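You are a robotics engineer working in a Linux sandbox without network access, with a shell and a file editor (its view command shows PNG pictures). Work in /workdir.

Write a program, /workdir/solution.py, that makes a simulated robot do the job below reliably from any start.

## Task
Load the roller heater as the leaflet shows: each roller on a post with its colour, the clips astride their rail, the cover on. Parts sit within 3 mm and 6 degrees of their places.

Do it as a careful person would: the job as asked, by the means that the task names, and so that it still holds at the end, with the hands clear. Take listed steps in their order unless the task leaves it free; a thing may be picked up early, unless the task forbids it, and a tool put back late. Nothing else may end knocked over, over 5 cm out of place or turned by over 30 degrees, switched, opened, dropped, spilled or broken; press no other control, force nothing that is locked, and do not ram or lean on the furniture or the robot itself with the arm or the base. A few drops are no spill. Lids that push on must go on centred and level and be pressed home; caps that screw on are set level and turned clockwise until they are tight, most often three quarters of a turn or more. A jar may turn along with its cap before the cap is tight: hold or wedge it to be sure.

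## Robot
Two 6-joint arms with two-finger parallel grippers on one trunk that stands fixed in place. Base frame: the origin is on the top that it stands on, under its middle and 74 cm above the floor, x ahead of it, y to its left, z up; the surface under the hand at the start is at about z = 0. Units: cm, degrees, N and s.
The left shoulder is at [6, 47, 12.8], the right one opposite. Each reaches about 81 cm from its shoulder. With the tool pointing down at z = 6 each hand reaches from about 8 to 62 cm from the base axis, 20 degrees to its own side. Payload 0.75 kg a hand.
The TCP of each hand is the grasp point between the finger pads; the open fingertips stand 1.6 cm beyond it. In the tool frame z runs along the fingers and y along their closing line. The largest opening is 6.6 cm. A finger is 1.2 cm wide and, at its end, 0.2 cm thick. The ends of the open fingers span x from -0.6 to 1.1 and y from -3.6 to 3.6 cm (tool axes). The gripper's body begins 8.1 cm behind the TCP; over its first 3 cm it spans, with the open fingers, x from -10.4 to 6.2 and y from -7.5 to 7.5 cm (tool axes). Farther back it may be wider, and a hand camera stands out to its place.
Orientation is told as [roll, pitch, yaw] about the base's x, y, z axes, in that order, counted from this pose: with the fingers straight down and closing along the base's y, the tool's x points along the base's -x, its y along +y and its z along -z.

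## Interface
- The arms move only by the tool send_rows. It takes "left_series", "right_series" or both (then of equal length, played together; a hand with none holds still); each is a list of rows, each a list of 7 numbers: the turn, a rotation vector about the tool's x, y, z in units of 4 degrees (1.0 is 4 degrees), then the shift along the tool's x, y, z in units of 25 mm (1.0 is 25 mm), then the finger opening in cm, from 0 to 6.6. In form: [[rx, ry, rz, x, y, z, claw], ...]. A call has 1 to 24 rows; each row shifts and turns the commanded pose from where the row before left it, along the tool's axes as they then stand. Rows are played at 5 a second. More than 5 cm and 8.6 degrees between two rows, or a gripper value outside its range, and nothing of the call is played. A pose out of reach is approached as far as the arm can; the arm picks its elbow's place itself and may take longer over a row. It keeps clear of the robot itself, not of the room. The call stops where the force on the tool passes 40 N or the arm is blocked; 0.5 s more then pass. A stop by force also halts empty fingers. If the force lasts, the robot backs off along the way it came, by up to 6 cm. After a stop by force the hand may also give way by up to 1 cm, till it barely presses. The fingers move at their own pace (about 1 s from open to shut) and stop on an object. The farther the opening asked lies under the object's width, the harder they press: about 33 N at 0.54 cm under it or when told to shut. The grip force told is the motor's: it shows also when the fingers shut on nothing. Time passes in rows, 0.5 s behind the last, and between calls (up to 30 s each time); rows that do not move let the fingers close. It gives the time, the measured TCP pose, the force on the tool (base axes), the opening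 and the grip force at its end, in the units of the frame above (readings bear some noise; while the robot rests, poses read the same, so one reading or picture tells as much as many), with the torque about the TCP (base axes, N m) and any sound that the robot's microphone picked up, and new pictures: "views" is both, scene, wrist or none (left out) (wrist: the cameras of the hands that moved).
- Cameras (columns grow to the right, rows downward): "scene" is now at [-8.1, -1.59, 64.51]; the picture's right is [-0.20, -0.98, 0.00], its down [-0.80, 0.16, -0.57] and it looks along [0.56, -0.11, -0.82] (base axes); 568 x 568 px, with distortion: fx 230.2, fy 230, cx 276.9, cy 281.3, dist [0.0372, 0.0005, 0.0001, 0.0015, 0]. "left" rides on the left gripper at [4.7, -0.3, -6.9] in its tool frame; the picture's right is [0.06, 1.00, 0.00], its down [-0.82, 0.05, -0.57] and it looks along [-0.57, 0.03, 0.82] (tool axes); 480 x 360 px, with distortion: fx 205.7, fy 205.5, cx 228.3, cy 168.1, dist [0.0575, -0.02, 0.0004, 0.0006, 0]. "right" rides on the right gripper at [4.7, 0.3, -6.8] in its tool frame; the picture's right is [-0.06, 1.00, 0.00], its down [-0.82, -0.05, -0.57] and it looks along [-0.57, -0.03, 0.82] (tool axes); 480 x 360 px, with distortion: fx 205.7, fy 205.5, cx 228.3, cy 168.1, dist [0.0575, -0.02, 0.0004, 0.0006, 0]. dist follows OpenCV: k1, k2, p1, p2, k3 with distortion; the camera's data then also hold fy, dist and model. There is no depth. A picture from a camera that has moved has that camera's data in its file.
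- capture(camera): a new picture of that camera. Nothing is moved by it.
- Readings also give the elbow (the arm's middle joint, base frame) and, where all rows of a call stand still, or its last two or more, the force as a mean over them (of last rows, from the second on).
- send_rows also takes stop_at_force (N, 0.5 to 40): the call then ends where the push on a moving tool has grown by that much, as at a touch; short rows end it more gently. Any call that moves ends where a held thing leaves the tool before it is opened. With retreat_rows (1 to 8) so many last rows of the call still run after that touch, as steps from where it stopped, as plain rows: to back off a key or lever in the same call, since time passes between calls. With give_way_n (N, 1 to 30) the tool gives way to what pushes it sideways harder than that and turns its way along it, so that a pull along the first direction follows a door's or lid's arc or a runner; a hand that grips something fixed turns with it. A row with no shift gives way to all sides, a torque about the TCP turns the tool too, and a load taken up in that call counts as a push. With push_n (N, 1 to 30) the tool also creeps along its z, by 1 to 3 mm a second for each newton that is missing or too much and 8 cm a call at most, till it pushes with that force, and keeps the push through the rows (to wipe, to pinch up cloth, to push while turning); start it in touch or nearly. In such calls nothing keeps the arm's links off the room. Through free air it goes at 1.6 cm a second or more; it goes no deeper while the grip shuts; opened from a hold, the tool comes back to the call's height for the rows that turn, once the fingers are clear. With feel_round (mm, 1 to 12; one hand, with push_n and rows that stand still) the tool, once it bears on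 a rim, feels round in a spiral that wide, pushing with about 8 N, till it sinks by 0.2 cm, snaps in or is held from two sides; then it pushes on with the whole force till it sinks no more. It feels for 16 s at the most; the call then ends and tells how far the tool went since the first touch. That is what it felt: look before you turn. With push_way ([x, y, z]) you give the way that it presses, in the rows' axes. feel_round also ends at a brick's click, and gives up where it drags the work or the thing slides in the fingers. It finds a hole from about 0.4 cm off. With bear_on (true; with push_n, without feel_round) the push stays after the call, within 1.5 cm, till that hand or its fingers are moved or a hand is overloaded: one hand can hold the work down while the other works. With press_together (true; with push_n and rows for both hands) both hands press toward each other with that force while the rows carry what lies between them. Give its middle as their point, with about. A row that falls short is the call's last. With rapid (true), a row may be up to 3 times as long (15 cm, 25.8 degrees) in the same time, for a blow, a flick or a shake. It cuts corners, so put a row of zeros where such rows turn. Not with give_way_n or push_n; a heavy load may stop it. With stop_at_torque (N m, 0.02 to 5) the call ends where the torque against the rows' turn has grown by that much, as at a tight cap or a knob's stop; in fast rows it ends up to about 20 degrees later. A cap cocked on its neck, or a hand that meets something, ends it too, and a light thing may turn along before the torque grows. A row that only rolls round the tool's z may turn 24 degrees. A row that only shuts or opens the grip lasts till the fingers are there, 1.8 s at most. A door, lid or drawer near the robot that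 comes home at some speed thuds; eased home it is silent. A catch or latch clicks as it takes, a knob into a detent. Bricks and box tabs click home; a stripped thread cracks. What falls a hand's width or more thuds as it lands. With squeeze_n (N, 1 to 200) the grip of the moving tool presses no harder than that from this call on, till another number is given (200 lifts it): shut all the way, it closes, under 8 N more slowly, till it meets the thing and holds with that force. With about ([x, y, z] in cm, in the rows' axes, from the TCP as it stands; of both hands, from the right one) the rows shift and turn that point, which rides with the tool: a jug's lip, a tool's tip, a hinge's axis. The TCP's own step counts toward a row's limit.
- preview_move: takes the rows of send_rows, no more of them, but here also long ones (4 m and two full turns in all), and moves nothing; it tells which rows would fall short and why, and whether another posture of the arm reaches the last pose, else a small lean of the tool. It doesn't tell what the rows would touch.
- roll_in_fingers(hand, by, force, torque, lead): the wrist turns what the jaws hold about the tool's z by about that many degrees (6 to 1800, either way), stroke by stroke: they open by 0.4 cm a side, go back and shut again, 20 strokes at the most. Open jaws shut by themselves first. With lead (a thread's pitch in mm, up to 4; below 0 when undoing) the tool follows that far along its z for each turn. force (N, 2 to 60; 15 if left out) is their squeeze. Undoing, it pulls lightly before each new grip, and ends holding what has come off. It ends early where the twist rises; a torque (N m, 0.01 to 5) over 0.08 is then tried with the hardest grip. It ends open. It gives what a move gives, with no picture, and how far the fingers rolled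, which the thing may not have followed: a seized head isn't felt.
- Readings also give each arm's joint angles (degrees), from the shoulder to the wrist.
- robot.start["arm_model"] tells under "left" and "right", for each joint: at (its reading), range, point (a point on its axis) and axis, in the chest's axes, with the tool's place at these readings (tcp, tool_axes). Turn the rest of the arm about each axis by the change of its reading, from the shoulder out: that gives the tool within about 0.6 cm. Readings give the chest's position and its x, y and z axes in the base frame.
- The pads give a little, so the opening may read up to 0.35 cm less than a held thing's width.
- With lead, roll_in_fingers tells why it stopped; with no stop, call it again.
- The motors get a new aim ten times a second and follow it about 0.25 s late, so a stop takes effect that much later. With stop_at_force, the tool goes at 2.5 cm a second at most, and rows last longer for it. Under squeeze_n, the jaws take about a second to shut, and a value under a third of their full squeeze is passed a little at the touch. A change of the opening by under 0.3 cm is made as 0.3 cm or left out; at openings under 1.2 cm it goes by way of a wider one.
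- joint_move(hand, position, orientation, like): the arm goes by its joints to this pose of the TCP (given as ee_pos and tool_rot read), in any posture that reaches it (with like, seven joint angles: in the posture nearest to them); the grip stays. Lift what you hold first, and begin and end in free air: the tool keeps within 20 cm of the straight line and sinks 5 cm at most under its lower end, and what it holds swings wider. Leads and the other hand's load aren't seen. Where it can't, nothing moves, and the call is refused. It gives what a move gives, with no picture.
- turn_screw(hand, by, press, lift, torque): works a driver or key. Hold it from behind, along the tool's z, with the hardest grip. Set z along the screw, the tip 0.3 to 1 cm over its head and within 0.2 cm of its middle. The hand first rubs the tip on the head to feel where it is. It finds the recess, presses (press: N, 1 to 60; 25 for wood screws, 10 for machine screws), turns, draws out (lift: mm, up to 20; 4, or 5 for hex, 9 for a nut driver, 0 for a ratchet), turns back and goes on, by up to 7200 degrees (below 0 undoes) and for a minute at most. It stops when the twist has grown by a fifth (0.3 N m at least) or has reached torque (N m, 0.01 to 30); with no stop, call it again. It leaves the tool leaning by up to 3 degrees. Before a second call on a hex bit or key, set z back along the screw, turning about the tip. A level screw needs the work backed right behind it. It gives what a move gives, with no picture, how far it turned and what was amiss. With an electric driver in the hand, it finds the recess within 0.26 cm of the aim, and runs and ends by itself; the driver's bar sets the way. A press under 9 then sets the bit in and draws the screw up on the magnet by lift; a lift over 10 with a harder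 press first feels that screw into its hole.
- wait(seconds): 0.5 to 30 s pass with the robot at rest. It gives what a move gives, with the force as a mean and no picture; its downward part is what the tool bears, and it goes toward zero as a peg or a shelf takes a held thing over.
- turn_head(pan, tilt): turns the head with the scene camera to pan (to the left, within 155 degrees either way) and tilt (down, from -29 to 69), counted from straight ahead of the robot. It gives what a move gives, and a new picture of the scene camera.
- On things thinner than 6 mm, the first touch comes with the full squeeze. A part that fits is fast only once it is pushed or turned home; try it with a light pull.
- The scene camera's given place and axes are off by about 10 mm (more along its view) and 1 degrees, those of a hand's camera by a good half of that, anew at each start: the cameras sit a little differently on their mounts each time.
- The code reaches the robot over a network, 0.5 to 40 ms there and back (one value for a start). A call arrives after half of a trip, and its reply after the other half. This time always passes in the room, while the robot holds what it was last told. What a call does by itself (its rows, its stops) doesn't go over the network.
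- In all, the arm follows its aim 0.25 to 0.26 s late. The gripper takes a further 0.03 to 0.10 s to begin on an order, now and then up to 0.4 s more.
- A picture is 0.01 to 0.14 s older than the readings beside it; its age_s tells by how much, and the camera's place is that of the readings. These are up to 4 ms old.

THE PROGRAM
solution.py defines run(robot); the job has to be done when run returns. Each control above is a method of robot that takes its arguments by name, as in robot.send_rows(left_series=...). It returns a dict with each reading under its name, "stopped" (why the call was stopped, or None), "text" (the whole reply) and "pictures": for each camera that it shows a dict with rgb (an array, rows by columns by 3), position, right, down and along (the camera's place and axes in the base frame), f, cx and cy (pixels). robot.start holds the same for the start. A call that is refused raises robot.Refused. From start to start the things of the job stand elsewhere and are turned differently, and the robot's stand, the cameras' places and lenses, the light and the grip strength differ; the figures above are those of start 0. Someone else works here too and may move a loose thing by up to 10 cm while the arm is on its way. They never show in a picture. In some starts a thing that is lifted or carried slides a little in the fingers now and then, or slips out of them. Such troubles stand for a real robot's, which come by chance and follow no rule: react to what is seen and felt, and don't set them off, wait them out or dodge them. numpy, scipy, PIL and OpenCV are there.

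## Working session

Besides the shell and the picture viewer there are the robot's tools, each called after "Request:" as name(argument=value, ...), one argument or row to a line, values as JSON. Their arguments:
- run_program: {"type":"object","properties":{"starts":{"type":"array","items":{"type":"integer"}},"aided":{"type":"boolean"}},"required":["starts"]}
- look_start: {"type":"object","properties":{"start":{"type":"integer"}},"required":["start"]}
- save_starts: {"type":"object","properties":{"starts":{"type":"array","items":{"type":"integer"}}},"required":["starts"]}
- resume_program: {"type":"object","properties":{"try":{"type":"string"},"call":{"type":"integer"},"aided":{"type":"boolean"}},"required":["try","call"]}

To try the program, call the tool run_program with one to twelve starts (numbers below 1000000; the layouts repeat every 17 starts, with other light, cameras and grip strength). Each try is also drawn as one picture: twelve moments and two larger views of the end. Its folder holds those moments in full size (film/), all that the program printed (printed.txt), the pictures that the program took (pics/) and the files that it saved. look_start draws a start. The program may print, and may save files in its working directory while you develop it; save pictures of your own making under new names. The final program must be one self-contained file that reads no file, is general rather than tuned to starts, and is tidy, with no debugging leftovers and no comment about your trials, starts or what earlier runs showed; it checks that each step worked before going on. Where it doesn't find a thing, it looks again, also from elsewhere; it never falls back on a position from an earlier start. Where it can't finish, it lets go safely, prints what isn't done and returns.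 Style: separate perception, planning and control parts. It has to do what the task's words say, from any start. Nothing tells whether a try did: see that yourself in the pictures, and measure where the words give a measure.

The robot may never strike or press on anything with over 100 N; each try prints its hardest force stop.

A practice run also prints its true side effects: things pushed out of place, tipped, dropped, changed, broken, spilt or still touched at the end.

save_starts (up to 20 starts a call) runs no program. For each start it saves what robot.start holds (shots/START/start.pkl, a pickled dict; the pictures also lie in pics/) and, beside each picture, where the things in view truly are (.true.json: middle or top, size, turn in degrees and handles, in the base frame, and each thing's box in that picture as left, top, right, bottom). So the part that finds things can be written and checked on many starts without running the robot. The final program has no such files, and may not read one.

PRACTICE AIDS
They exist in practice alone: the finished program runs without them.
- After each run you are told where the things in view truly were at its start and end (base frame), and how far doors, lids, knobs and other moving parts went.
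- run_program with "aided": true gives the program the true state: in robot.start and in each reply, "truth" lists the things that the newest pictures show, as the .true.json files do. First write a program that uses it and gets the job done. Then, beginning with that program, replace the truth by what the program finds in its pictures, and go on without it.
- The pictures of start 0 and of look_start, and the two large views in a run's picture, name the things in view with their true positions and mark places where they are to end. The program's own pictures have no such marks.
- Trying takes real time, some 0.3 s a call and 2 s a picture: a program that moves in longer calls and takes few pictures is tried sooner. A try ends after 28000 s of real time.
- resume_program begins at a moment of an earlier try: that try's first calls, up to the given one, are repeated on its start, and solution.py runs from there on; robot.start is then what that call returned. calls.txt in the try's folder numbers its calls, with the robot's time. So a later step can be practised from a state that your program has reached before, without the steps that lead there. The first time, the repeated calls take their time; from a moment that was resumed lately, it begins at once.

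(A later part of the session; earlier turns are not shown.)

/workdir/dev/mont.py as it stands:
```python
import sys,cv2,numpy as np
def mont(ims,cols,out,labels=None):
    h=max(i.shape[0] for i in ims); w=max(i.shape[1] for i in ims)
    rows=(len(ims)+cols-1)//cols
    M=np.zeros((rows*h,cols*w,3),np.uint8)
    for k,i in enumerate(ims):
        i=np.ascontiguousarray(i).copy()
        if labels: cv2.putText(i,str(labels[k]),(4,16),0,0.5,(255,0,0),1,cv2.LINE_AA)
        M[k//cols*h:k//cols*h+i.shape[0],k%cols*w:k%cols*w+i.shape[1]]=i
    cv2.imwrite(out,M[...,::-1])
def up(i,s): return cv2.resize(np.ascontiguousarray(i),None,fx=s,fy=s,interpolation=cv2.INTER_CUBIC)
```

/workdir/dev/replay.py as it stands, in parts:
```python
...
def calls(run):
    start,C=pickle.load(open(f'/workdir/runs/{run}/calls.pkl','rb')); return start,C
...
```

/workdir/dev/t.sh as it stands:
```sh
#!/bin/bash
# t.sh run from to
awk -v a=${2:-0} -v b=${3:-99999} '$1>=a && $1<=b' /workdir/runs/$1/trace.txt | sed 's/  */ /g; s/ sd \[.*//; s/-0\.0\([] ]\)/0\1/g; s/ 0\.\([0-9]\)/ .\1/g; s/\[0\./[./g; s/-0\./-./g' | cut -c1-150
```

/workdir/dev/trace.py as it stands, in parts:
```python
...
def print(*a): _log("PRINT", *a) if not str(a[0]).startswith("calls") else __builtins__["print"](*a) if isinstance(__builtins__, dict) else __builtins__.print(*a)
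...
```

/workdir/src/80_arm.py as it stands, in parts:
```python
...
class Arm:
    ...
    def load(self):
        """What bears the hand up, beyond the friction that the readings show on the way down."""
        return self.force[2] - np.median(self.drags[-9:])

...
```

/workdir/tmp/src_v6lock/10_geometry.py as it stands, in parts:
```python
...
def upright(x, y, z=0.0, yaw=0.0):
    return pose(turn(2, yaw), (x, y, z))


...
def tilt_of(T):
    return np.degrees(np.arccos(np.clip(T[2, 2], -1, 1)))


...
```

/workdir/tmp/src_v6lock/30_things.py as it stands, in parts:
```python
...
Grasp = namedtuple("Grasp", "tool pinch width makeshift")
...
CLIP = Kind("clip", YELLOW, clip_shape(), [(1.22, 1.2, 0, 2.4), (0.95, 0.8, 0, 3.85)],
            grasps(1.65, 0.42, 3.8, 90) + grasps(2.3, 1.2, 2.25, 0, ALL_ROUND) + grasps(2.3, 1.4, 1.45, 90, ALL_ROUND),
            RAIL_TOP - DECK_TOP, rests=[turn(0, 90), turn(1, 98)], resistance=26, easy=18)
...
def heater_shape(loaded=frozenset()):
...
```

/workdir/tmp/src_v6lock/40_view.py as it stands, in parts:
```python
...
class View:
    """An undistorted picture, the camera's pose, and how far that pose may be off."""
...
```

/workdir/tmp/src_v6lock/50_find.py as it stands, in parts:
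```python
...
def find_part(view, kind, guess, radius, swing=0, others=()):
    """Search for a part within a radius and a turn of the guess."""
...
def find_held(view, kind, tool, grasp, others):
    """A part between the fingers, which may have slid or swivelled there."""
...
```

```bash
cd /workdir; cat > tmp/k2.py <<'EOF'
import sys; sys.path.insert(0,'dev')
from load import *
def getview(d):
    v=View.__new__(View); v.__dict__.update(d); v.rgb=v.rgb.astype(np.float32); v.blind=v.blind.astype(np.float32); v.maps={}; return v
def each():
    for f in sorted(glob.glob('tmp/clips_*.pkl')):
        for what,k,d,a,b,c,(loaded,heater),res in pickle.load(open(f,'rb')):
            yield f[10:-4],what,k,getview(d),a,b,c,[(heater_shape(loaded),heater)],res
s=lambda f: '%3d/%3d %.2f %.2f = %.2f'%(f.support,f.expected,f.share,f.score,f.share+f.score) if f else ' '*24
if __name__=='__main__':
  for run,what,k,v,a,b,c,others,res in each():
    if what=='part':
        if tilt_of(a)>1: continue
        f1=find_part(v,CLIP,a,b,c,others); f2=find_part(v,CLIP,a@upright(0,0,0,90),b,max(c,24),others)
    else:
        g=Grasp(*b); 
        if g.makeshift: continue
        f1=find_held(v,CLIP,a,g,others); f2=find_held(v,CLIP,a,g._replace(tool=upright(0,0,0,90)@g.tool),others)
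    print(run,k,what,b if what=='part' else '   ',s(f1),'|',s(f2),'' if not(f1 and f2) else '%.2f'%(f1.share+f1.score-f2.share-f2.score),flush=True)
EOF
OMP_NUM_THREADS=1 python3 tmp/k2.py > tmp/k2.log; awk '$NF<0.45 || $NF=="|"' tmp/k2.log; wc -l tmp/k2.log
```

```text
018_start39 385 part 2.0 120/137 0.88 0.74 = 1.62 |  93/151 0.62 0.69 = 1.31 0.31
018_start39 469 part 2.0 113/137 0.82 0.92 = 1.74 |  97/144 0.67 0.82 = 1.49 0.25
018_start39 483 held      59/ 63 0.94 0.87 = 1.81 |  35/ 57 0.61 0.87 = 1.49 0.32
018_start39 572 part 2.0 119/142 0.84 0.87 = 1.71 |  95/150 0.63 0.86 = 1.50 0.21
018_start39 579 part 1.2 119/144 0.83 0.95 = 1.78 |  58/109 0.53 0.81 = 1.34 0.44
018_start39 586 held      54/ 59 0.92 0.86 = 1.77 |  35/ 60 0.58 0.84 = 1.43 0.34
018_start39 591 held      60/ 68 0.88 0.76 = 1.64 |  31/ 58 0.53 0.69 = 1.23 0.42
018_start39 608 part 2.0 125/139 0.90 0.89 = 1.79 | 111/148 0.75 0.81 = 1.56 0.23
018_start39 622 held      56/ 62 0.90 0.66 = 1.57 |  39/ 57 0.68 0.68 = 1.37 0.20
018_start39 627 held      63/ 72 0.88 0.68 = 1.55 |                          
018_start42 420 part 2.0 115/141 0.82 0.89 = 1.70 | 102/151 0.68 0.80 = 1.48 0.22
018_start42 427 part 1.2 105/130 0.81 0.93 = 1.73 |  65/128 0.51 0.78 = 1.29 0.44
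018_start42 434 held      69/ 88 0.78 0.86 = 1.64 |  64/104 0.62 0.73 = 1.35 0.29
018_start42 439 held      73/ 89 0.82 0.84 = 1.66 |  63/103 0.61 0.69 = 1.30 0.36
018_start42 461 part 2.0 118/136 0.87 0.86 = 1.73 | 121/183 0.66 0.81 = 1.47 0.26
018_start42 468 part 1.2  98/131 0.75 0.75 = 1.50 |  63/120 0.53 0.68 = 1.20 0.30
018_start42 475 held      46/ 64 0.72 0.77 = 1.49 |  41/ 55 0.75 0.74 = 1.48 0.00
018_start42 480 held      59/ 66 0.89 0.83 = 1.72 |  50/ 80 0.62 0.70 = 1.32 0.40
018_start42 500 part 2.0 102/152 0.67 0.85 = 1.52 | 117/186 0.63 0.78 = 1.40 0.11
018_start42 507 part 1.2  91/132 0.69 0.80 = 1.49 |  52/130 0.40 0.68 = 1.08 0.41
018_start42 514 held      81/ 99 0.82 0.74 = 1.56 |  74/108 0.69 0.59 = 1.28 0.29
018_start42 518 held      83/ 98 0.85 0.76 = 1.60 |  69/110 0.63 0.60 = 1.23 0.37
018_start42 527 held      89/ 98 0.91 0.77 = 1.68 |  75/116 0.65 0.63 = 1.27 0.40
018_start42 532 held      81/ 98 0.83 0.76 = 1.59 |  70/110 0.64 0.64 = 1.28 0.31
018_start42 541 held      83/ 98 0.85 0.74 = 1.59 |  66/102 0.65 0.61 = 1.26 0.33
018_start42 545 held      86/ 98 0.88 0.75 = 1.63 |  69/106 0.65 0.62 = 1.27 0.36
018_start42 555 held      86/ 98 0.88 0.94 = 1.81 |  68/101 0.67 0.81 = 1.49 0.33
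018_start42 569 part 2.0 121/144 0.84 0.89 = 1.73 | 104/147 0.71 0.81 = 1.52 0.20
018_start42 583 held      50/ 69 0.72 0.69 = 1.41 |  43/ 55 0.78 0.64 = 1.42 -0.01
018_start42 588 held      56/ 70 0.80 0.62 = 1.42 |  31/ 65 0.48 0.60 = 1.08 0.33
018_start42 610 part 2.0 137/153 0.90 0.91 = 1.80 | 100/148 0.68 0.75 = 1.43 0.38
018_start42 624 held      90/107 0.84 0.90 = 1.74 |  71/114 0.62 0.76 = 1.38 0.36
018_start42 628 held      87/107 0.81 0.87 = 1.69 |  76/125 0.61 0.71 = 1.31 0.37
018_start44 384 part 2.0 141/153 0.92 0.93 = 1.86 | 135/187 0.72 0.81 = 1.53 0.33
018_start44 398 held      85/ 96 0.89 0.90 = 1.79 |  68/106 0.64 0.75 = 1.39 0.40
018_start44 404 held      82/ 96 0.85 0.93 = 1.78 |  75/111 0.68 0.76 = 1.43 0.35
018_start44 470 part 2.0 117/138 0.85 0.90 = 1.75 |  91/146 0.62 0.81 = 1.44 0.31
018_start44 477 part 1.2  91/124 0.73 0.74 = 1.48 | 103/160 0.64 0.68 = 1.33 0.15
018_start44 484 held      48/ 57 0.84 0.78 = 1.62 |  30/ 48 0.62 0.62 = 1.25 0.37
018_start44 489 held      56/ 62 0.90 0.92 = 1.82 |  45/ 75 0.60 0.81 = 1.41 0.41
018_start44 576 part 2.0 124/152 0.82 0.89 = 1.71 | 157/182 0.86 0.92 = 1.78 -0.07
018_start44 583 part 1.2  65/123 0.53 0.81 = 1.33 | 144/154 0.94 0.90 = 1.83 -0.50
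018_start44 589 part 2.0 121/171 0.71 0.79 = 1.50 | 125/194 0.64 0.70 = 1.34 0.16
018_start44 595 part 2.0 126/171 0.74 0.80 = 1.53 | 117/188 0.62 0.70 = 1.32 0.21
018_start44 601 part 2.0 150/159 0.94 0.92 = 1.86 | 159/196 0.81 0.92 = 1.73 0.13
018_start44 607 part 1.2                          |                          
018_start44 618 part 2.0 135/153 0.88 0.86 = 1.74 | 117/165 0.71 0.82 = 1.53 0.22
018_start44 625 part 1.2 123/137 0.90 0.88 = 1.78 |  91/153 0.59 0.76 = 1.36 0.42
018_start44 632 held      83/ 98 0.85 0.92 = 1.77 |  76/113 0.67 0.74 = 1.41 0.35
018_start44 646 held      83/ 97 0.86 0.91 = 1.76 |  79/114 0.69 0.74 = 1.43 0.33
018_start44 682 part 2.0 126/155 0.81 0.87 = 1.68 | 114/148 0.77 0.85 = 1.62 0.06
018_start44 689 part 1.2 123/154 0.80 0.88 = 1.68 |  95/134 0.71 0.91 = 1.62 0.06
018_start44 711 part 2.0 119/140 0.85 0.91 = 1.76 |  94/153 0.61 0.87 = 1.49 0.27
018_start44 718 part 1.2 118/136 0.87 0.93 = 1.80 |  79/135 0.59 0.84 = 1.42 0.38
018_start44 726 held      42/ 52 0.81 0.77 = 1.57 |  30/ 48 0.62 0.77 = 1.40 0.18
018_start44 730 held      62/ 71 0.87 0.81 = 1.68 |  58/ 78 0.74 0.72 = 1.46 0.22
018_start47 414 part 2.0 123/153 0.80 0.85 = 1.65 |  97/145 0.67 0.72 = 1.39 0.26
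018_start47 421 part 1.2  95/139 0.68 0.79 = 1.47 |  53/104 0.51 0.63 = 1.14 0.33
018_start47 462 part 2.0  90/140 0.64 0.76 = 1.40 | 129/148 0.87 0.88 = 1.75 -0.35
018_start47 472 part 2.0 111/144 0.77 0.67 = 1.44 | 102/149 0.68 0.68 = 1.36 0.08
018_start47 486 held      67/ 78 0.86 0.64 = 1.50 |  55/105 0.52 0.61 = 1.13 0.37
018_start47 519 part 1.2 101/137 0.74 0.90 = 1.64 |  60/117 0.51 0.77 = 1.29 0.35
018_start47 526 held      51/ 63 0.81 0.74 = 1.55 |  41/ 56 0.73 0.69 = 1.42 0.12
018_start47 532 held      63/ 70 0.90 0.74 = 1.64 |  35/ 62 0.56 0.69 = 1.25 0.39
018_start47 558 part 2.0 123/147 0.84 0.93 = 1.77 |  81/142 0.57 0.77 = 1.34 0.42
018_start47 565 part 1.2 104/104 1.00 0.95 = 1.95 |                          
018_start47 602 part 2.0 103/136 0.76 0.86 = 1.62 | 119/178 0.67 0.82 = 1.49 0.13
018_start47 610 part 1.2  97/138 0.70 0.75 = 1.46 |  48/119 0.40 0.62 = 1.02 0.43
018_start47 618 held      45/ 54 0.83 0.60 = 1.43 |  31/ 54 0.57 0.67 = 1.24 0.19
018_start47 622 held      56/ 68 0.82 0.67 = 1.49 |  32/ 46 0.70 0.66 = 1.35 0.14
024_start56 429 part 2.0 116/141 0.82 0.73 = 1.55 |  99/144 0.69 0.67 = 1.36 0.19
024_start56 443 held      88/102 0.86 0.89 = 1.75 |  70/106 0.66 0.73 = 1.39 0.36
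024_start56 449 held      85/102 0.83 0.91 = 1.74 |  67/100 0.67 0.76 = 1.43 0.31
024_start56 483 part 2.0 122/148 0.82 0.88 = 1.70 | 103/142 0.73 0.80 = 1.53 0.18
024_start56 490 part 1.2 106/137 0.77 0.91 = 1.69 |  68/130 0.52 0.76 = 1.28 0.41
024_start56 497 held      55/ 66 0.83 0.79 = 1.62 |  42/ 53 0.79 0.76 = 1.55 0.07
024_start56 503 held      58/ 65 0.89 0.92 = 1.82 |  51/ 83 0.61 0.78 = 1.39 0.42
024_start56 537 part 2.0 117/141 0.83 0.81 = 1.64 | 103/149 0.69 0.75 = 1.44 0.20
024_start56 544 part 1.2 117/141 0.83 0.91 = 1.74 |  70/117 0.60 0.81 = 1.41 0.33
024_start56 551 held      36/ 52 0.69 0.80 = 1.49 |  30/ 49 0.61 0.71 = 1.32 0.17
024_start56 557 held      60/ 67 0.90 0.79 = 1.69 |  55/ 82 0.67 0.63 = 1.30 0.39
024_start56 583 part 2.0 138/156 0.88 0.89 = 1.77 | 109/166 0.66 0.80 = 1.46 0.31
024_start56 597 held      56/ 70 0.80 0.60 = 1.40 |  71/119 0.60 0.65 = 1.25 0.15
024_start61 410 part 2.0 134/157 0.85 0.91 = 1.77 | 130/170 0.76 0.82 = 1.59 0.18
024_start61 424 held      90/105 0.86 0.89 = 1.75 |  69/105 0.66 0.77 = 1.43 0.32
024_start61 430 held      79/104 0.76 0.91 = 1.67 |  65/109 0.60 0.75 = 1.35 0.32
024_start61 482 held      83/101 0.82 0.80 = 1.62 |  60/ 95 0.63 0.67 = 1.30 0.32
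024_start61 486 held      78/ 98 0.80 0.90 = 1.70 |  71/110 0.65 0.76 = 1.40 0.29
024_start61 547 held      89/107 0.83 0.89 = 1.73 |  47/ 84 0.56 0.76 = 1.32 0.40
024_start61 588 part 2.0 134/140 0.96 0.92 = 1.88 | 109/147 0.74 0.83 = 1.57 0.31
024_start61 602 held      64/ 73 0.88 0.75 = 1.63 |  65/ 87 0.75 0.72 = 1.47 0.16
024_start61 607 held      57/ 73 0.78 0.92 = 1.70 |  65/105 0.62 0.76 = 1.38 0.32
024_start61 653 held      58/ 67 0.87 0.76 = 1.63 |  33/ 51 0.65 0.68 = 1.32 0.30
024_start61 659 held      53/ 67 0.79 0.92 = 1.71 |  43/ 72 0.60 0.78 = 1.37 0.34
024_start61 707 held      58/ 71 0.82 0.76 = 1.57 |  34/ 47 0.72 0.65 = 1.38 0.20
024_start61 713 held      57/ 69 0.83 0.88 = 1.71 |  52/ 75 0.69 0.78 = 1.47 0.24
024_start61 761 held      56/ 70 0.80 0.75 = 1.55 |  76/128 0.59 0.79 = 1.38 0.17
024_start61 799 part 2.0  87/141 0.62 0.78 = 1.40 | 121/134 0.90 0.89 = 1.80 -0.40
024_start61 806 part 1.2  63/133 0.47 0.73 = 1.20 | 139/145 0.96 0.90 = 1.86 -0.66
024_start61 823 part 2.0 119/138 0.86 0.87 = 1.74 |  99/144 0.69 0.85 = 1.54 0.20
024_start61 837 held      57/ 66 0.86 0.70 = 1.57 |  33/ 50 0.66 0.71 = 1.37 0.20
024_start61 842 held      56/ 68 0.82 0.81 = 1.63 |  62/ 92 0.67 0.67 = 1.34 0.29
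024_start61 915 held      80/ 92 0.87 0.93 = 1.80 |  52/ 83 0.63 0.81 = 1.44 0.36
024_start61 920 held      79/ 94 0.84 0.93 = 1.77 |  39/ 65 0.60 0.79 = 1.39 0.38
024_start61 984 held      57/ 67 0.85 0.74 = 1.59 |  46/ 56 0.82 0.80 = 1.62 -0.03
024_start61 989 held      56/ 70 0.80 0.81 = 1.61 |  69/ 99 0.70 0.68 = 1.38 0.23
024_start61 1018 part 2.0 148/163 0.91 0.89 = 1.80 | 149/167 0.89 0.89 = 1.78 0.01
024_start61 1025 part 1.2 114/137 0.83 0.91 = 1.74 |  94/130 0.72 0.84 = 1.57 0.18
024_start61 1050 part 2.0 130/156 0.83 0.89 = 1.72 | 150/187 0.80 0.81 = 1.62 0.10
024_start61 1057 part 1.2 106/142 0.75 0.65 = 1.39 |  64/107 0.60 0.54 = 1.14 0.26
024_start61 1064 held      52/ 66 0.79 0.74 = 1.53 |  53/ 69 0.77 0.77 = 1.54 -0.01
024_start61 1068 held      61/ 70 0.87 0.76 = 1.63 |  61/115 0.53 0.67 = 1.20 0.43
024_start64 503 part 2.0 124/158 0.78 0.83 = 1.62 |  94/156 0.60 0.72 = 1.32 0.29
024_start64 510 part 1.2  97/140 0.69 0.77 = 1.46 |  66/120 0.55 0.63 = 1.18 0.29
024_start64 522 held      89/104 0.86 0.89 = 1.75 |  44/ 73 0.60 0.73 = 1.33 0.42
024_start64 592 held      88/104 0.85 0.88 = 1.73 |  75/133 0.56 0.75 = 1.32 0.41
024_start64 649 held      91/108 0.84 0.84 = 1.68 |  44/ 72 0.61 0.68 = 1.29 0.39
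024_start64 707 part 2.0  87/145 0.60 0.74 = 1.34 | 127/148 0.86 0.87 = 1.73 -0.39
024_start64 718 part 2.0 116/141 0.82 0.75 = 1.57 | 122/177 0.69 0.72 = 1.41 0.16
024_start64 732 held      67/ 80 0.84 0.70 = 1.53 |  43/ 57 0.75 0.63 = 1.38 0.15
024_start64 772 part 2.0 109/137 0.80 0.89 = 1.69 |  91/143 0.64 0.82 = 1.46 0.23
024_start64 779 part 1.2 101/138 0.73 0.93 = 1.66 |  60/119 0.50 0.76 = 1.27 0.39
024_start64 786 held      47/ 68 0.69 0.71 = 1.40 |  42/ 55 0.76 0.69 = 1.45 -0.05
024_start64 850 part 2.0 110/137 0.80 0.89 = 1.69 |  89/147 0.61 0.86 = 1.46 0.23
024_start64 864 held      39/ 55 0.71 0.61 = 1.32 |  44/ 84 0.52 0.66 = 1.18 0.14
024_start64 869 held      57/ 70 0.81 0.67 = 1.49 |  32/ 45 0.71 0.67 = 1.38 0.11
024_start65 426 part 2.0 127/144 0.88 0.87 = 1.76 | 102/152 0.67 0.79 = 1.46 0.29
024_start65 440 held      84/ 98 0.86 0.68 = 1.54 |  69/105 0.66 0.55 = 1.21 0.33
024_start65 445 held      79/ 98 0.81 0.84 = 1.64 |  66/106 0.62 0.64 = 1.27 0.38
024_start65 478 part 2.0 114/143 0.80 0.80 = 1.59 |  96/154 0.62 0.70 = 1.32 0.27
024_start65 485 part 1.2 104/140 0.74 0.75 = 1.50 |  71/127 0.56 0.58 = 1.14 0.36
024_start65 492 held      66/ 79 0.84 0.58 = 1.42 |  49/ 89 0.55 0.56 = 1.11 0.30
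024_start65 497 held      61/ 76 0.80 0.79 = 1.59 |  45/ 71 0.63 0.63 = 1.26 0.33
024_start65 532 part 2.0 137/155 0.88 0.89 = 1.77 | 144/204 0.71 0.82 = 1.53 0.24
024_start65 539 part 1.2 108/135 0.80 0.92 = 1.72 |  75/128 0.59 0.78 = 1.37 0.36
024_start65 546 held      48/ 62 0.77 0.78 = 1.56 |  44/ 58 0.76 0.75 = 1.51 0.05
024_start65 552 held      61/ 71 0.86 0.75 = 1.61 |  55/ 80 0.69 0.71 = 1.40 0.21
024_start65 591 part 1.2 111/126 0.88 0.90 = 1.78 |                          
024_start65 612 part 2.0 133/150 0.89 0.78 = 1.67 | 139/182 0.76 0.79 = 1.55 0.12
024_start65 619 part 1.2 103/139 0.74 0.88 = 1.62 |  75/123 0.61 0.75 = 1.36 0.26
024_start65 626 held      41/ 50 0.82 0.67 = 1.49 |  31/ 46 0.67 0.74 = 1.42 0.07
024_start65 632 held      62/ 70 0.89 0.73 = 1.62 |  38/ 61 0.62 0.62 = 1.24 0.38
032_start61 2 held      81/105 0.77 0.94 = 1.71 |  68/111 0.61 0.78 = 1.39 0.32
032_start61 15 part 2.0 115/136 0.85 0.87 = 1.71 | 118/154 0.77 0.86 = 1.63 0.08
032_start61 22 part 1.2 103/133 0.77 0.81 = 1.58 |  58/124 0.47 0.74 = 1.21 0.37
032_start61 34 held      78/ 95 0.82 0.90 = 1.72 |  60/ 99 0.61 0.69 = 1.29 0.42
032_start61 72 part 2.0 131/140 0.94 0.92 = 1.86 | 132/170 0.78 0.83 = 1.61 0.25
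032_start61 86 held      56/ 67 0.84 0.73 = 1.57 |  39/ 51 0.76 0.77 = 1.54 0.03
032_start61 132 part 2.0  79/154 0.51 0.71 = 1.22 | 116/135 0.86 0.90 = 1.76 -0.54
032_start61 146 held     116/155 0.75 0.84 = 1.58 |  79/ 96 0.82 0.94 = 1.77 -0.18
032_start61 151 held     120/155 0.77 0.57 = 1.35 | 125/143 0.87 0.57 = 1.45 -0.10
032_start61 157 held     120/159 0.75 0.67 = 1.42 | 123/150 0.82 0.67 = 1.49 -0.06
032_start61 199 held      50/ 78 0.64 0.83 = 1.47 |  75/ 95 0.79 0.87 = 1.66 -0.19
032_start61 204 held      53/ 86 0.62 0.83 = 1.45 |  79/ 98 0.81 0.88 = 1.69 -0.24
032_start61 217 part 2.0 104/169 0.62 0.76 = 1.38 | 125/193 0.65 0.81 = 1.46 -0.08
032_start61 229 part 2.0  61/144 0.42 0.65 = 1.08 |                          
032_start61 236 part 1.2                          |                          
032_start61 250 part 2.0 140/158 0.89 0.90 = 1.78 | 138/158 0.87 0.89 = 1.76 0.02
032_start61 257 part 1.2 120/137 0.88 0.91 = 1.78 |  94/124 0.76 0.85 = 1.61 0.17
032_start61 267 part 2.0 158/167 0.95 0.88 = 1.83 | 141/171 0.82 0.88 = 1.71 0.12
032_start61 274 part 1.2 119/136 0.88 0.91 = 1.79 |  94/124 0.76 0.86 = 1.62 0.17
032_start61 310 part 2.0 135/159 0.85 0.87 = 1.72 | 149/189 0.79 0.79 = 1.58 0.14
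032_start61 317 part 1.2 101/145 0.70 0.66 = 1.36 |  66/110 0.60 0.56 = 1.16 0.20
032_start61 324 held      55/ 68 0.81 0.68 = 1.49 |  45/ 58 0.78 0.65 = 1.43 0.06
032_start61 329 held      57/ 64 0.89 0.71 = 1.60 |  28/ 51 0.55 0.70 = 1.24 0.36
032_start61 430 part 2.0 131/143 0.92 0.91 = 1.83 | 102/150 0.68 0.82 = 1.50 0.33
032_start61 444 held      59/ 68 0.87 0.71 = 1.58 |  42/ 65 0.65 0.69 = 1.34 0.24
212 tmp/k2.log
```

```bash
cd /workdir; dev/t.sh 032_start61 248 306; python3 - <<'EOF'
import pickle
s,c=pickle.load(open('/workdir/runs/032_start61/calls.pkl','rb'))
for k in (260,289): print([l for l in c[k][2]['text'].split('\n') if 'left_' not in l and 'chest' not in l])
EOF
```

```text
 248 fallen clip 4 near [12.1 -3.5 1.8] ('[12.34 -4.07 1.31]', 'z', '[.75 -.64 -.17]', 'x', '[.12 -.13 .98]')
 248 PLAN ('right', 'clip', '[18.8 -43.0 2.4]', 'grasp', 20, 'pitch 15', 'slot', None, '[12.0 2.0 .0]', 'tilt 0', 'cost 10.8')
 248 PICK
 249 go r [22.05 -43.37 15.15] miss [0 .3 -.2] [.05 -.05 -.12] b0.0 F [11 2 1] w 4.13
 250 find clip 140/158 s0.90 at [18.87 -43.05 .17] yaw -9.1 tilt .1 d [0 -.1 -1.3][.04 -.07 -.33]
 251 go r [19.04 -43.13 14.74] miss [-.3 .3 0] [-.18 .08 -.04] b0.0 F [10 0 2] w 4.13
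 252 go r [18.84 -42.95 10.06] miss [.0 .6 -.1] [.02 -.10 -.10] b0.0 F [1 -1 6] w 4.13
 253 go r [18.90 -43.05 7.79] miss [.1 -.2 .1] [-.03 .00 .06] b0.5 F [2 2 6] w 4.13
 254 go r [18.98 -43.04 6.91] miss [-.2 .1 -.4] [-.11 -.01 -.07] b0.2 F [0 2 6] w 4.13
 255 go r [18.85 -43.07 6.27] miss [-.1 .2 -.1] [.02 .02 -.06] b0.1 F [1 -0 7] w 4.13
 256 go r [18.90 -43.04 5.49] miss [0 -.1 .3] [-.03 -.01 .07] b0.4 F [1 0 7] w 4.13
 257 find clip 121/137 s0.91 at [18.94 -43.14 -.09] yaw -9.3 tilt .4 d [.2 -.3 -.2][.09 -.08 -.26]
 258 go r [19.01 -43.07 3.89] miss [.2 -.1 .3] [-.08 -.08 .03] b0.2 F [1 1 7] w 4.13
 259 go r [18.91 -43.06 3.22] miss [-.1 .1 -.3] [.02 -.09 -.03] b-.1 F [1 2 6] w 4.13
 260 go r [18.92 -43.16 2.64] miss [-.2 .2 -.1] [.01 .01 -.12] b0.1 F [1 1 8] w 4.13
 261 SETBACK the right arm stopped short: out of reach
 261 PRINT the right arm stopped short: out of reach
 261 RECOVER
 262 go r [18.73 -43.23 14.36] miss [-.2 .2 .2] [-.06 .05 .14] b0.0 F [1 1 -9] w 4.13
 263 SURVEY
 263 EXAMINE
 264 go r [18.17 -43.83 17.06] miss [.0 .1 .4] [-.28 -.14 -.06] b0.0 F [9 1 3] w 6.59
 265 fallen clip 1 near [18.9 -43.1 1.8] ('[18.90 -43.06 2.04]', 'z', '[-.05 -.04 1.00]', 'x', '[-.98 .17 -.04]')
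 265 PLAN ('right', 'clip', '[18.9 -43.1 2.0]', 'grasp', 20, 'pitch 15', 'slot', None, '[12.0 2.0 .0]', 'tilt 0', 'cost 13.3')
 265 PICK
 266 go r [22.38 -43.53 15.11] miss [.1 .5 -.3] [-.14 -.10 -.09] b0.0 F [-9 -0 -4] w 4.1
 267 find clip 158/167 s0.88 at [18.88 -43.06 .15] yaw 171.0 tilt .2 d [.0 .2 .7][.01 .01 .04]
 268 go r [19.31 -43.14 15.17] miss [-.3 .3 .2] [-.44 .08 -.10] b0.0 F [10 1 3] w 4.1
 269 go r [19.06 -43.01 10.23] miss [.0 .2 0] [-.18 -.05 -.09] b0.0 F [0 -1 7] w 4.1
 270 go r [19.01 -42.97 7.89] miss [.1 .2 .1] [-.14 -.09 .03] b-.2 F [2 -1 7] w 4.1
 271 go r [18.87 -43.07 6.90] miss [.1 .2 0] [.01 .01 -.03] b-.4 F [-0 2 6] w 4.1
 272 go r [18.88 -43.09 5.97] miss [-.2 -.1 -.1] [-.01 .03 .23] b-.2 F [-0 1 6] w 4.1
 273 go r [18.94 -43.08 5.47] miss [.1 .0 .1] [-.07 .02 .05] b-.5 F [1 -2 7] w 4.1
 274 find clip 119/136 s0.92 at [18.93 -43.13 -.01] yaw 171.1 tilt .6 d [-.4 .4 .1][-.07 .06 -.16]
 275 go r [18.91 -43.21 4.08] miss [-.1 -.1 -.4] [.01 .07 -.13] b-.7 F [1 2 6] w 4.1
 276 go r [18.82 -43.20 3.40] miss [-.1 .1 .1] [.10 .05 -.06] b-.5 F [1 -3 7] w 4.1
 277 go r [18.82 -43.23 2.66] miss [0 .0 .2] [.10 .08 .04] b-.2 F [1 -0 6] w 4.1
 278 go r [18.87 -43.13 2.22] miss [.1 -.3 -.1] [.04 -.02 .02] b0.0 F [-1 -2 6] w 4.1
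 279 fingers .0 -> 2.34
 280 go r [19.17 -43.06 13.59] miss [.1 .7 .4] [-.25 -.09 -.08] b-.3 F [2 -1 -9] w 2.34
 280 PLAN ('right', 'clip', 'held', 'grasp', 0, 'pitch 15', 'slot', None, '[12.0 2.0 .0]', 'tilt 0', 'cost 9.5')
 280 PUT_DOWN
 281 go r [11.98 1.97 13.72] miss [-.6 -.2 .3] [.02 .03 -.22] b0.0 F [-1 -24 -8] w 2.34
 282 held clip 51/65 s0.96 at [11.86 2.08 13.96] yaw 134.8 tilt 2.7 d [.6 -2.1 .1][.14 .04 .17]
 283 go r [12.33 1.90 6.63] miss [-.4 -.1 -.1] [-.33 .10 .26] b0.3 F [0 2 3] w 2.34
 284 go r [12.15 1.76 3.45] miss [.2 .2 .2] [-.15 .24 .14] b0.8 F [1 4 6] w 2.34
 285 go r [11.98 2.05 2.01] miss [.4 .2 -.2] [.02 -.05 .15] b1.0 F [0 0 4] w 2.34
 286 go r [11.94 2.22 1.42] miss [-.1 -.3 .1] [.06 -.22 -.11] b0.6 F [-1 2 5] w 2.34
 287 go r [12.05 2.13 .83] miss [-.1 .0 .1] [-.05 -.13 -.11] b0.2 F [-0 4 4] w 2.34
 288 go r [12.00 2.15 .65] miss [-.3 .0 .1] [.00 -.15 -.05] b0.1 F [1 9 4] w 2.34
 289 go r [11.89 2.07 .08] miss [-.4 .0 .1] [.11 -.07 -.13] b0.1 F [0 4 4] w 2.34
 290 SETBACK the right arm stopped short: out of reach
 290 PRINT the right arm stopped short: out of reach
 290 RECOVER
 291 fingers .0 -> 2.34
 292 go r [11.65 2.36 14.13] miss [-1.0 -.2 -.3] [.24 -.31 -.62] b0.0 F [-0 -24 -8] w 2.34
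 293 PLAN ('right', 'clip', 'held', 'grasp', 0, 'pitch 17', 'slot', None, '[12.0 2.0 .0]', 'tilt 0', 'cost 9.6')
 293 PUT_DOWN
 294 go r [12.06 2.02 13.83] miss [-.4 -.2 .4] [-.06 -.02 -.33] b0.0 F [-1 -14 -3] w 2.34
 295 held clip 52/61 s0.94 at [12.01 2.14 13.90] yaw -135.9 tilt 1.6 d [-.9 -.8 -.7][.03 -.04 .05]
 296 go r [11.97 2.24 7.07] miss [-.5 -.2 .0] [.03 -.24 -.21] b0.1 F [0 3 5] w 2.34
 297 go r [11.99 2.17 3.90] miss [-.1 .2 -.2] [.01 -.17 -.11] b0.1 F [1 4 5] w 2.34
 298 go r [11.97 2.05 2.44] miss [-.3 .1 -.2] [.03 -.05 -.08] b0.0 F [-1 3 6] w 2.34
 299 go r [11.98 1.96 1.64] miss [.1 .0 -.2] [.02 .04 .07] b0.2 F [1 3 5] w 2.34
 300 go r [11.98 1.88 .85] miss [.1 .1 .0] [.02 .12 .08] b0.2 F [0 3 5] w 2.34
 301 go r [11.98 1.85 .54] miss [.2 .0 .3] [.02 .15 .06] b0.2 F [-0 0 3] w 2.34
 302 go r [11.99 2.04 -.06] miss [-.1 -.3 -.1] [.01 -.04 -.10] b0.2 F [-1 4 4] w 2.34
 303 go r [12.11 2.25 -.11] miss [-.8 .1 .1] [-.11 -.25 -.49] b0.2 P0.9 F [1 3 11] w 2.34
 303 pressed to 4 N, left .49 miss [-.11 -.25] push 5 max 5
 304 go r [11.67 1.81 2.97] miss [-.1 -.1 0] [.02 -.01 -.00] b0.1 F [0 -2 -2] w 2.34
 305 fingers 4.14 -> 4.14
 306 go r [12.30 2.38 14.92] miss [-.4 .1 -.3] [-.03 .02 -.42] b0.0 F [0 -0 -7] w 4.14
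 306 PLAN ('left', 'clip', '[12.1 2.2 1.8]', 'grasp', 2, 'pitch 16', 'slot', 12, '[10.4 1.5 5.0]', 'tilt 0', 'cost 2.5')
 306 PARK
['time_s: 789.5', 'right_ee_pos: [18.94, -43.9, 3.41]', 'right_tool_rot: [-2.9, 16.0, -9.8]', 'right_wrist_force: [-0.4, 0.3, 6.4]', 'right_ft_torque: [-0.12, 0.35, 0.04]', 'right_gripper_width: 4.13', 'right_grasp_force: 0.0', 'right_joint angles: [9.7, -16.8, 0.0, 150.3, 2.9, 62.6, 17.4]', 'right_elbow: [3.08, -47.49, 43.2]', "right hand out of reach, approached as far as the arm can: row 1 (row 1: the arm would meet the robot's body; short by 0.4 cm and 0.0 degrees)", "right joints allow a turn about the tool's z of: [0.0, -30.0]", 'head pan, tilt: [0.0, 58.1]']
['time_s: 827.6', 'right_ee_pos: [11.76, 2.03, 3.0]', 'right_tool_rot: [-2.5, 19.0, 133.2]', 'right_wrist_force: [0.6, 4.0, 4.8]', 'right_ft_torque: [-0.31, -0.06, -0.04]', 'right_gripper_width: 2.34', 'right_grasp_force: 25.3', 'right_joint angles: [89.2, 42.4, 0.0, 65.3, -15.0, 84.7, -41.4]', 'right_elbow: [6.27, -22.4, 31.0]', "right hand out of reach, approached as far as the arm can: row 1 (row 1: the arm would meet the robot's body; short by 0.8 cm and 1.0 degrees)", "right joints allow a turn about the tool's z of: [0.0, -40.0]", 'head pan, tilt: [0.0, 58.1]']
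```

```bash
cd /workdir; dev/t.sh 032_start61 29 70;  dev/t.sh 032_start61 91 126 | grep -E " go |SEE|press"
```

```text
 29 held clip 84/97 s0.88 at [40.59 -.89 14.09] yaw -8.0 tilt 2.5 d [.4 -.1 0][-.00 .03 .10]
 29 fit heater 171/181 s0.00 at [30.51 1.90 .13] yaw -7.8 tilt .2 d [.2 .1 .2][-.04 .04 .13]
 29 AIM foot in seat [-.05 .12 8.98] sidestep [.00 .00 .00]
 29 TRUE heater [30.2, 1.6, 4.8] -8.0 clip [40.2, -1.2, 15.9] -8.0 rel [-.11 .12 10.90]
 30 go r [40.75 -.87 11.42] miss [-.5 -.1 -.2] [-.13 -.14 -.17] b0.0 L[-.19 -.71 -.32] F [18 24 5] w 1.62
 31 go r [40.76 -1.02 10.13] miss [-.4 .3 -.1] [-.14 .01 -.09] b0.1 L[-.11 .63 -.22] F [1 2 5] w 1.62
 32 go r [40.61 -.97 9.23] miss [.2 .2 -.1] [.00 -.05 .20] b0.4 L[.13 .22 -.02] F [-15 -19 -6] w 1.62
 33 go r [40.60 -.96 8.51] miss [.1 .2 .1] [.02 -.05 .02] b0.4 L[.13 -.05 .23] F [-16 -19 -4] w 1.62
 34 held clip 78/95 s0.90 at [40.60 -1.01 8.62] yaw -7.1 tilt 1.6 d [.1 .6 .8][-.01 -.05 .11]
 34 fit heater 94/107 s0.00 at [30.54 1.86 .11] yaw -7.9 tilt .1 d [.0 .1 -.2][.03 -.03 .11]
 34 AIM foot in seat [-.05 .05 3.52] sidestep [.00 .00 .00]
 34 TRUE heater [30.2, 1.6, 4.8] -8.0 clip [40.2, -1.2, 10.3] -8.0 rel [-.11 .12 5.30]
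 35 go r [40.60 -1.04 7.98] miss [-.1 -.1 0] [.03 -.02 -.06] b0.3 L[-.04 -.00 -.08] F [3 5 6] w 1.62
 36 go r [40.62 -1.04 7.94] miss [-.1 -.2 0] [.02 -.02 .04] b0.3 L[-.05 .04 -.09] F [3 5 5] w 1.62
 37 go r [40.68 -1.18 7.31] miss [.3 -.1 0] [-.04 .11 .24] b0.3 L[-.04 .11 -.09] F [-11 -16 -4] w 1.62
 38 go r [40.77 -1.08 7.32] miss [.2 .1 0] [-.13 .01 -.01] b0.2 L[-.01 -.61 -.05] F [-17 -21 -6] w 1.62
 39 go r [40.73 -.95 7.55] miss [-.4 .4 .0] [-.09 -.11 -.22] b-.2 L[.05 .13 .03] F [15 19 1] w 1.62
 40 go r [40.51 -1.14 7.54] miss [.2 -.3 .2] [.13 .07 .00] b0.0 L[.03 .07 .27] F [-5 -7 -7] w 1.62
 41 go r [40.57 -1.08 7.76] miss [0 -.1 -.1] [.07 .01 -.21] b0 L[.01 -.32 -.04] F [-9 -12 -6] w 1.62
 42 go r [40.63 -1.02 7.80] miss [0 .0 0] [.01 -.05 -.04] b0.1 L[.03 -.19 .00] F [8 11 -2] w 1.62
 43 go r [40.64 -1.02 7.82] miss [0 0 0] [.00 -.05 -.02] b0.0 L[.03 -.27 -.00] F [12 14 1] w 1.62
 44 go r [40.66 -.98 7.39] miss [-.4 .2 0] [-.02 -.08 -.27] b-.1 L[-.00 .28 -.06] F [-2 -2 3] w 1.62
 45 go r [40.64 -1.02 7.15] miss [-.2 .1 .1] [.00 -.04 -.09] b0.3 L[.02 .21 .05] F [-16 -20 -3] w 1.62
 46 SEE read [.6 .1 .8][.01 .04 2.15] | [.6 .1 .9][-.03 .15 1.94] hand [.1 .1 -.1][-.01 .05 -.08] F [-14 -20 -3] P0
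 47 go r [40.66 -1.03 7.15] miss [-.3 .2 .0] [-.02 -.03 -.25] b0.5 L[-.01 .18 .03] F [-4 -5 6] w 1.62
 48 go r [40.66 -1.02 7.15] miss [-.2 .1 -.1] [-.02 -.05 -.25] b0.5 P1.7 L[-.02 -.26 -.09] F [-13 -17 1] w 1.62
 49 go r [40.68 -1.01 6.93] miss [-.1 .1 -.1] [-.05 -.05 -.04] b0.5 P3.4 L[.02 -.06 -.04] F [10 13 17] w 1.62
 50 go r [40.63 -1.00 6.93] miss [-.2 .2 -.1] [.00 -.06 -.25] b0.5 P3.7 L[.06 .08 .00] F [4 5 14] w 1.62
 51 go r [40.64 -1.00 6.93] miss [-.2 .1 .0] [.00 -.06 -.25] b0.5 P5.4 L[.03 -.06 .06] F [4 6 16] w 1.62
 52 go r [40.65 -1.01 6.91] miss [-.2 .1 .0] [-.01 -.05 -.23] b0.5 P7.1 L[.01 -.01 .04] F [-5 -6 10] w 1.62
 53 go r [40.64 -1.05 6.86] miss [-.3 .2 .0] [.00 -.01 -.20] b0.5 P8.7 L[-.00 .32 .02] F [9 14 18] w 1.62
 54 go r [40.63 -1.09 6.74] miss [-.1 .1 -.1] [.01 .03 -.13] b0.5 P10.1 L[-.02 .20 -.11] F [-4 -3 12] w 1.62
 55 go r [40.66 -1.10 6.61] miss [.0 .1 .1] [-.02 .03 -.12] b0.5 P11.0 L[-.00 -.09 .12] F [-5 -6 14] w 1.62
 56 go r [40.63 -1.14 6.14] miss [.3 -.2 .2] [.01 .07 .26] b0.5 P11.8 L[.00 -.05 .21] F [-9 -12 11] w 1.62
 56 pressed to 26 N, left -.26 miss [.01 .07] push 10 max 12
 57 SEE read [-.4 .5 .6][.02 -.08 1.13] | [-.1 .7 .7][-.03 .06 .93] hand [.3 .3 .1][-.01 .05 -.07] F [-10 -11 12] P10
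 58 go r [40.64 -1.17 5.95] miss [.2 -.1 .2] [-.00 .10 -.07] b0.5 P10.0 L[-.02 -.17 .17] F [-5 -6 14] w 1.62
 59 go r [40.64 -1.15 5.50] miss [.1 .0 -.1] [.00 .08 .20] b0.5 P10.5 L[-.01 .58 -.14] F [7 9 19] w 1.62
 59 pressed to 26 N, left .05 miss [.00 .08] push 9 max 12
 60 go r [40.64 -1.13 5.35] miss [0 .1 -.1] [-.00 .07 -.10] b0.5 P9.1 L[-.02 .41 -.15] F [-13 -16 10] w 1.62
 61 go r [40.63 -1.10 5.20] miss [.0 -.1 .0] [.01 .04 -.10] b0.5 P9.8 L[-.03 -.15 .03] F [-14 -19 10] w 1.6
 62 go r [40.63 -1.11 5.19] miss [0 .0 .0] [.01 .05 -.24] b0.5 P10.5 L[-.04 -.08 .02] F [-0 -0 21] w 1.6
 63 go r [40.63 -1.11 5.19] miss [-.1 .0 .0] [.01 .05 -.25] b0.5 P12.2 L[-.04 -.08 .02] F [-6 -10 19] w 1.6
 64 go r [40.63 -1.12 5.19] miss [-.1 .1 .1] [.01 .05 -.25] b0.5 P13.9 L[-.02 .31 .04] F [12 14 30] w 1.6
 65 go r [40.64 -1.11 5.19] miss [-.1 .1 .1] [-.00 .04 -.25] b0.5 P15.6 L[-.02 .22 .04] F [-6 -8 22] w 1.6
 66 go r [40.64 -1.12 5.19] miss [-.1 .1 .2] [-.00 .05 -.25] b0.5 P17.4 L[-.02 .28 .14] F [-7 -10 21] w 1.6
 66 pressed to 18 N, left .89 miss [-.00 .05] push 19 max 19
 67 go r [40.70 -.75 9.24] miss [.3 -.2 -.1] [.02 -.04 -.01] b0.2 F [-19 -23 -13] w 1.6
 68 fingers 2.3 -> 2.3
 69 go r [40.61 -.94 14.29] miss [.1 0 .1] [.09 .06 .21] b-.1 F [3 4 -3] w 2.3
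 69 CHECK_SEATED
 70 fit heater 171/203 s0.00 at [30.51 1.89 .13] yaw -8.0 tilt .1 d [.1 .1 0][-.03 .02 .13]
 70 fit clip 112/130 s0.90 at [40.59 -1.07 5.23] yaw -7.4 tilt 1.1 d [-1.1 .3 .6][-.02 -.02 .12]
 70 SITS 11 [-1.1 .3 .6][-.02 -.02 .12]
 70 TRUE heater [30.2, 1.6, 4.8] -8.0 clip [40.3, -1.3, 6.9] -8.0 rel [.01 .03 1.90]
 70 PLAN ('right', 'clip', '[32.7 -22.7 2.4]', 'grasp', 1, 'pitch 8', 'slot', 10, '[10.4 -4.5 5.0]', 'tilt 0', 'cost 3.3')
 70 PICK
 92 go r [40.25 -4.19 7.75] miss [.3 .0 .0] [-.05 .07 .16] b0.4 L[.01 -.08 .05] F [-3 -2 1] w 1.58
 93 go r [40.24 -4.19 7.73] miss [.2 .0 .0] [-.04 .07 .02] b0.2 L[-.03 -.13 -.00] F [-3 -4 -0] w 1.58
 94 go r [40.11 -4.12 7.72] miss [-.1 -.2 .1] [.08 .00 .01] b0.1 L[-.03 .08 .03] F [1 2 1] w 1.58
 95 go r [40.28 -4.12 7.73] miss [.1 .2 .0] [-.09 .01 -.01] b0.1 L[.04 -.12 .09] F [-0 -1 2] w 1.58
 96 go r [40.27 -4.12 7.72] miss [.1 .2 .0] [-.08 .01 .01] b0.1 L[.05 -.08 .10] F [9 12 3] w 1.58
 97 go r [40.13 -4.10 7.59] miss [-.1 -.1 0] [.07 -.02 .13] b0.0 L[.00 .26 -.02] F [9 12 3] w 1.58
 98 go r [40.24 -3.96 7.80] miss [-.5 .1 .0] [-.05 -.16 -.21] b0.1 L[-.04 -.13 -.06] F [-11 -14 -6] w 1.58
 99 go r [40.16 -4.10 7.88] miss [0 -.2 0] [.04 -.02 -.08] b0.1 L[-.02 -.28 -.04] F [1 0 -2] w 1.58
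 100 go r [40.25 -4.21 7.82] miss [.2 .1 .0] [-.05 .10 .06] b0 L[-.03 .05 .00] F [12 16 0] w 1.58
 101 go r [40.31 -4.14 7.93] miss [0 .2 .0] [-.11 .02 -.11] b0 L[-.04 -.11 .01] F [14 16 2] w 1.58
 102 go r [40.21 -4.07 7.92] miss [-.2 .0 .0] [-.01 -.04 .01] b0 L[-.03 .11 -.03] F [13 17 2] w 1.58
 103 go r [40.15 -4.16 7.98] miss [.0 0 .0] [.04 .04 -.06] b0.1 L[.00 .12 .01] F [-5 -6 -7] w 1.58
 104 go r [40.18 -4.10 8.11] miss [-.1 0 .0] [.01 -.01 -.13] b0.2 L[-.03 -.03 -.03] F [-6 -9 -5] w 1.58
 105 go r [40.27 -4.06 7.62] miss [-.2 .2 .0] [-.08 -.05 -.21] b0.3 L[-.01 -.14 -.00] F [-6 -6 1] w 1.58
 106 go r [40.23 -4.09 7.06] miss [-.1 .0 0] [-.04 -.02 .00] b0.4 L[-.03 .02 -.06] F [3 3 6] w 1.58
 107 SEE read [.2 -1.6 -1.1][.02 .02 2.02] | [.3 -.8 -.5][.01 -.02 2.03] hand [.0 .7 .6][-.01 -.04 .10] F [2 2 5] P0
 108 go r [40.21 -4.14 6.96] miss [-.1 .2 0] [-.01 .02 -.19] b0.4 L[.00 .05 -.01] F [0 -0 9] w 1.58
 109 go r [40.22 -4.14 6.96] miss [-.1 .2 0] [-.02 .02 -.25] b0.4 P1.4 L[-.00 .02 -.02] F [5 5 14] w 1.58
 110 go r [40.22 -4.13 6.96] miss [-.1 .2 0] [-.02 .01 -.25] b0.4 P3.3 L[.00 -.02 -.02] F [-6 -9 7] w 1.58
 111 go r [40.23 -4.14 6.95] miss [-.1 .2 0] [-.03 .02 -.24] b0.4 P5.1 L[-.01 .01 -.03] F [7 7 18] w 1.58
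 112 go r [40.21 -4.14 6.95] miss [-.1 .1 .1] [-.02 .02 -.25] b0.4 P6.9 L[-.03 -.04 .03] F [0 0 14] w 1.58
 113 go r [40.19 -4.14 6.94] miss [0 .1 .1] [.01 .03 -.24] b0.4 P8.7 L[.00 -.11 .07] F [6 6 18] w 1.58
 114 go r [40.18 -4.16 6.63] miss [0 .1 .1] [.01 .05 .06] b0.4 P10.5 L[-.00 .45 .06] F [9 9 19] w 1.58
 115 go r [40.21 -4.16 6.48] miss [0 .1 0] [-.02 .05 -.07] b0.4 P10.1 L[-.03 .16 -.07] F [-10 -12 10] w 1.58
 115 pressed to 26 N, left .07 miss [-.02 .05] push 11 max 11
 116 SEE read [-.3 -1.4 -1.1][.04 -.04 1.45] | [-.2 -.9 -.5][.01 -.06 1.45] hand [.1 .4 .5][-.01 -.04 .11] F [-11 -14 11] P11
 117 go r [40.24 -4.14 6.26] miss [.1 .0 -.1] [-.05 .03 -.06] b0.4 P10.5 L[-.02 -.27 -.06] F [-9 -14 10] w 1.58
 118 go r [40.21 -4.16 5.96] miss [0 .0 -.1] [-.01 .04 .05] b0.4 P11.0 L[-.04 .24 -.10] F [8 9 18] w 1.58
 119 go r [40.23 -4.15 5.70] miss [.3 -.1 -.1] [-.03 .03 .00] b0.4 P10.6 L[-.02 -.52 -.09] F [-3 -6 13] w 1.58
 120 go r [40.19 -4.13 5.30] miss [.0 .0 -.1] [.00 .02 .16] b0.4 P10.6 L[.00 .25 -.08] F [12 11 19] w 1.58
 120 pressed to 26 N, left -.16 miss [.00 .02] push 9 max 11
 121 go r [40.21 -4.14 5.22] miss [.1 .0 -.1] [-.02 .02 -.17] b0.4 P9.4 L[.00 -.26 -.07] F [-11 -14 11] w 1.58
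 122 go r [40.21 -4.15 5.07] miss [.1 0 0] [-.02 .03 -.10] b0.4 P10.7 L[-.02 -.30 -.00] F [8 8 20] w 1.58
 123 go r [40.22 -4.15 5.02] miss [-.1 .1 0] [-.02 .03 -.20] b0.4 P11.5 L[-.04 -.06 -.04] F [11 11 25] w 1.58
 124 go r [40.20 -4.17 5.00] miss [-.2 .2 .1] [-.01 .06 -.23] b0.4 P13.0 L[-.03 .35 .09] F [9 7 25] w 1.58
 125 go r [40.22 -4.17 5.01] miss [0 .1 .2] [-.03 .05 -.26] b0.4 P14.7 L[-.03 -.18 .18] F [-12 -16 15] w 1.58
 126 go r [40.23 -4.18 5.01] miss [0 .1 .1] [-.04 .06 -.25] b0.4 P16.6 L[-.05 -.17 .06] F [0 -2 24] w 1.58
 126 pressed to 17 N, left .70 miss [-.04 .06] push 19 max 19
```

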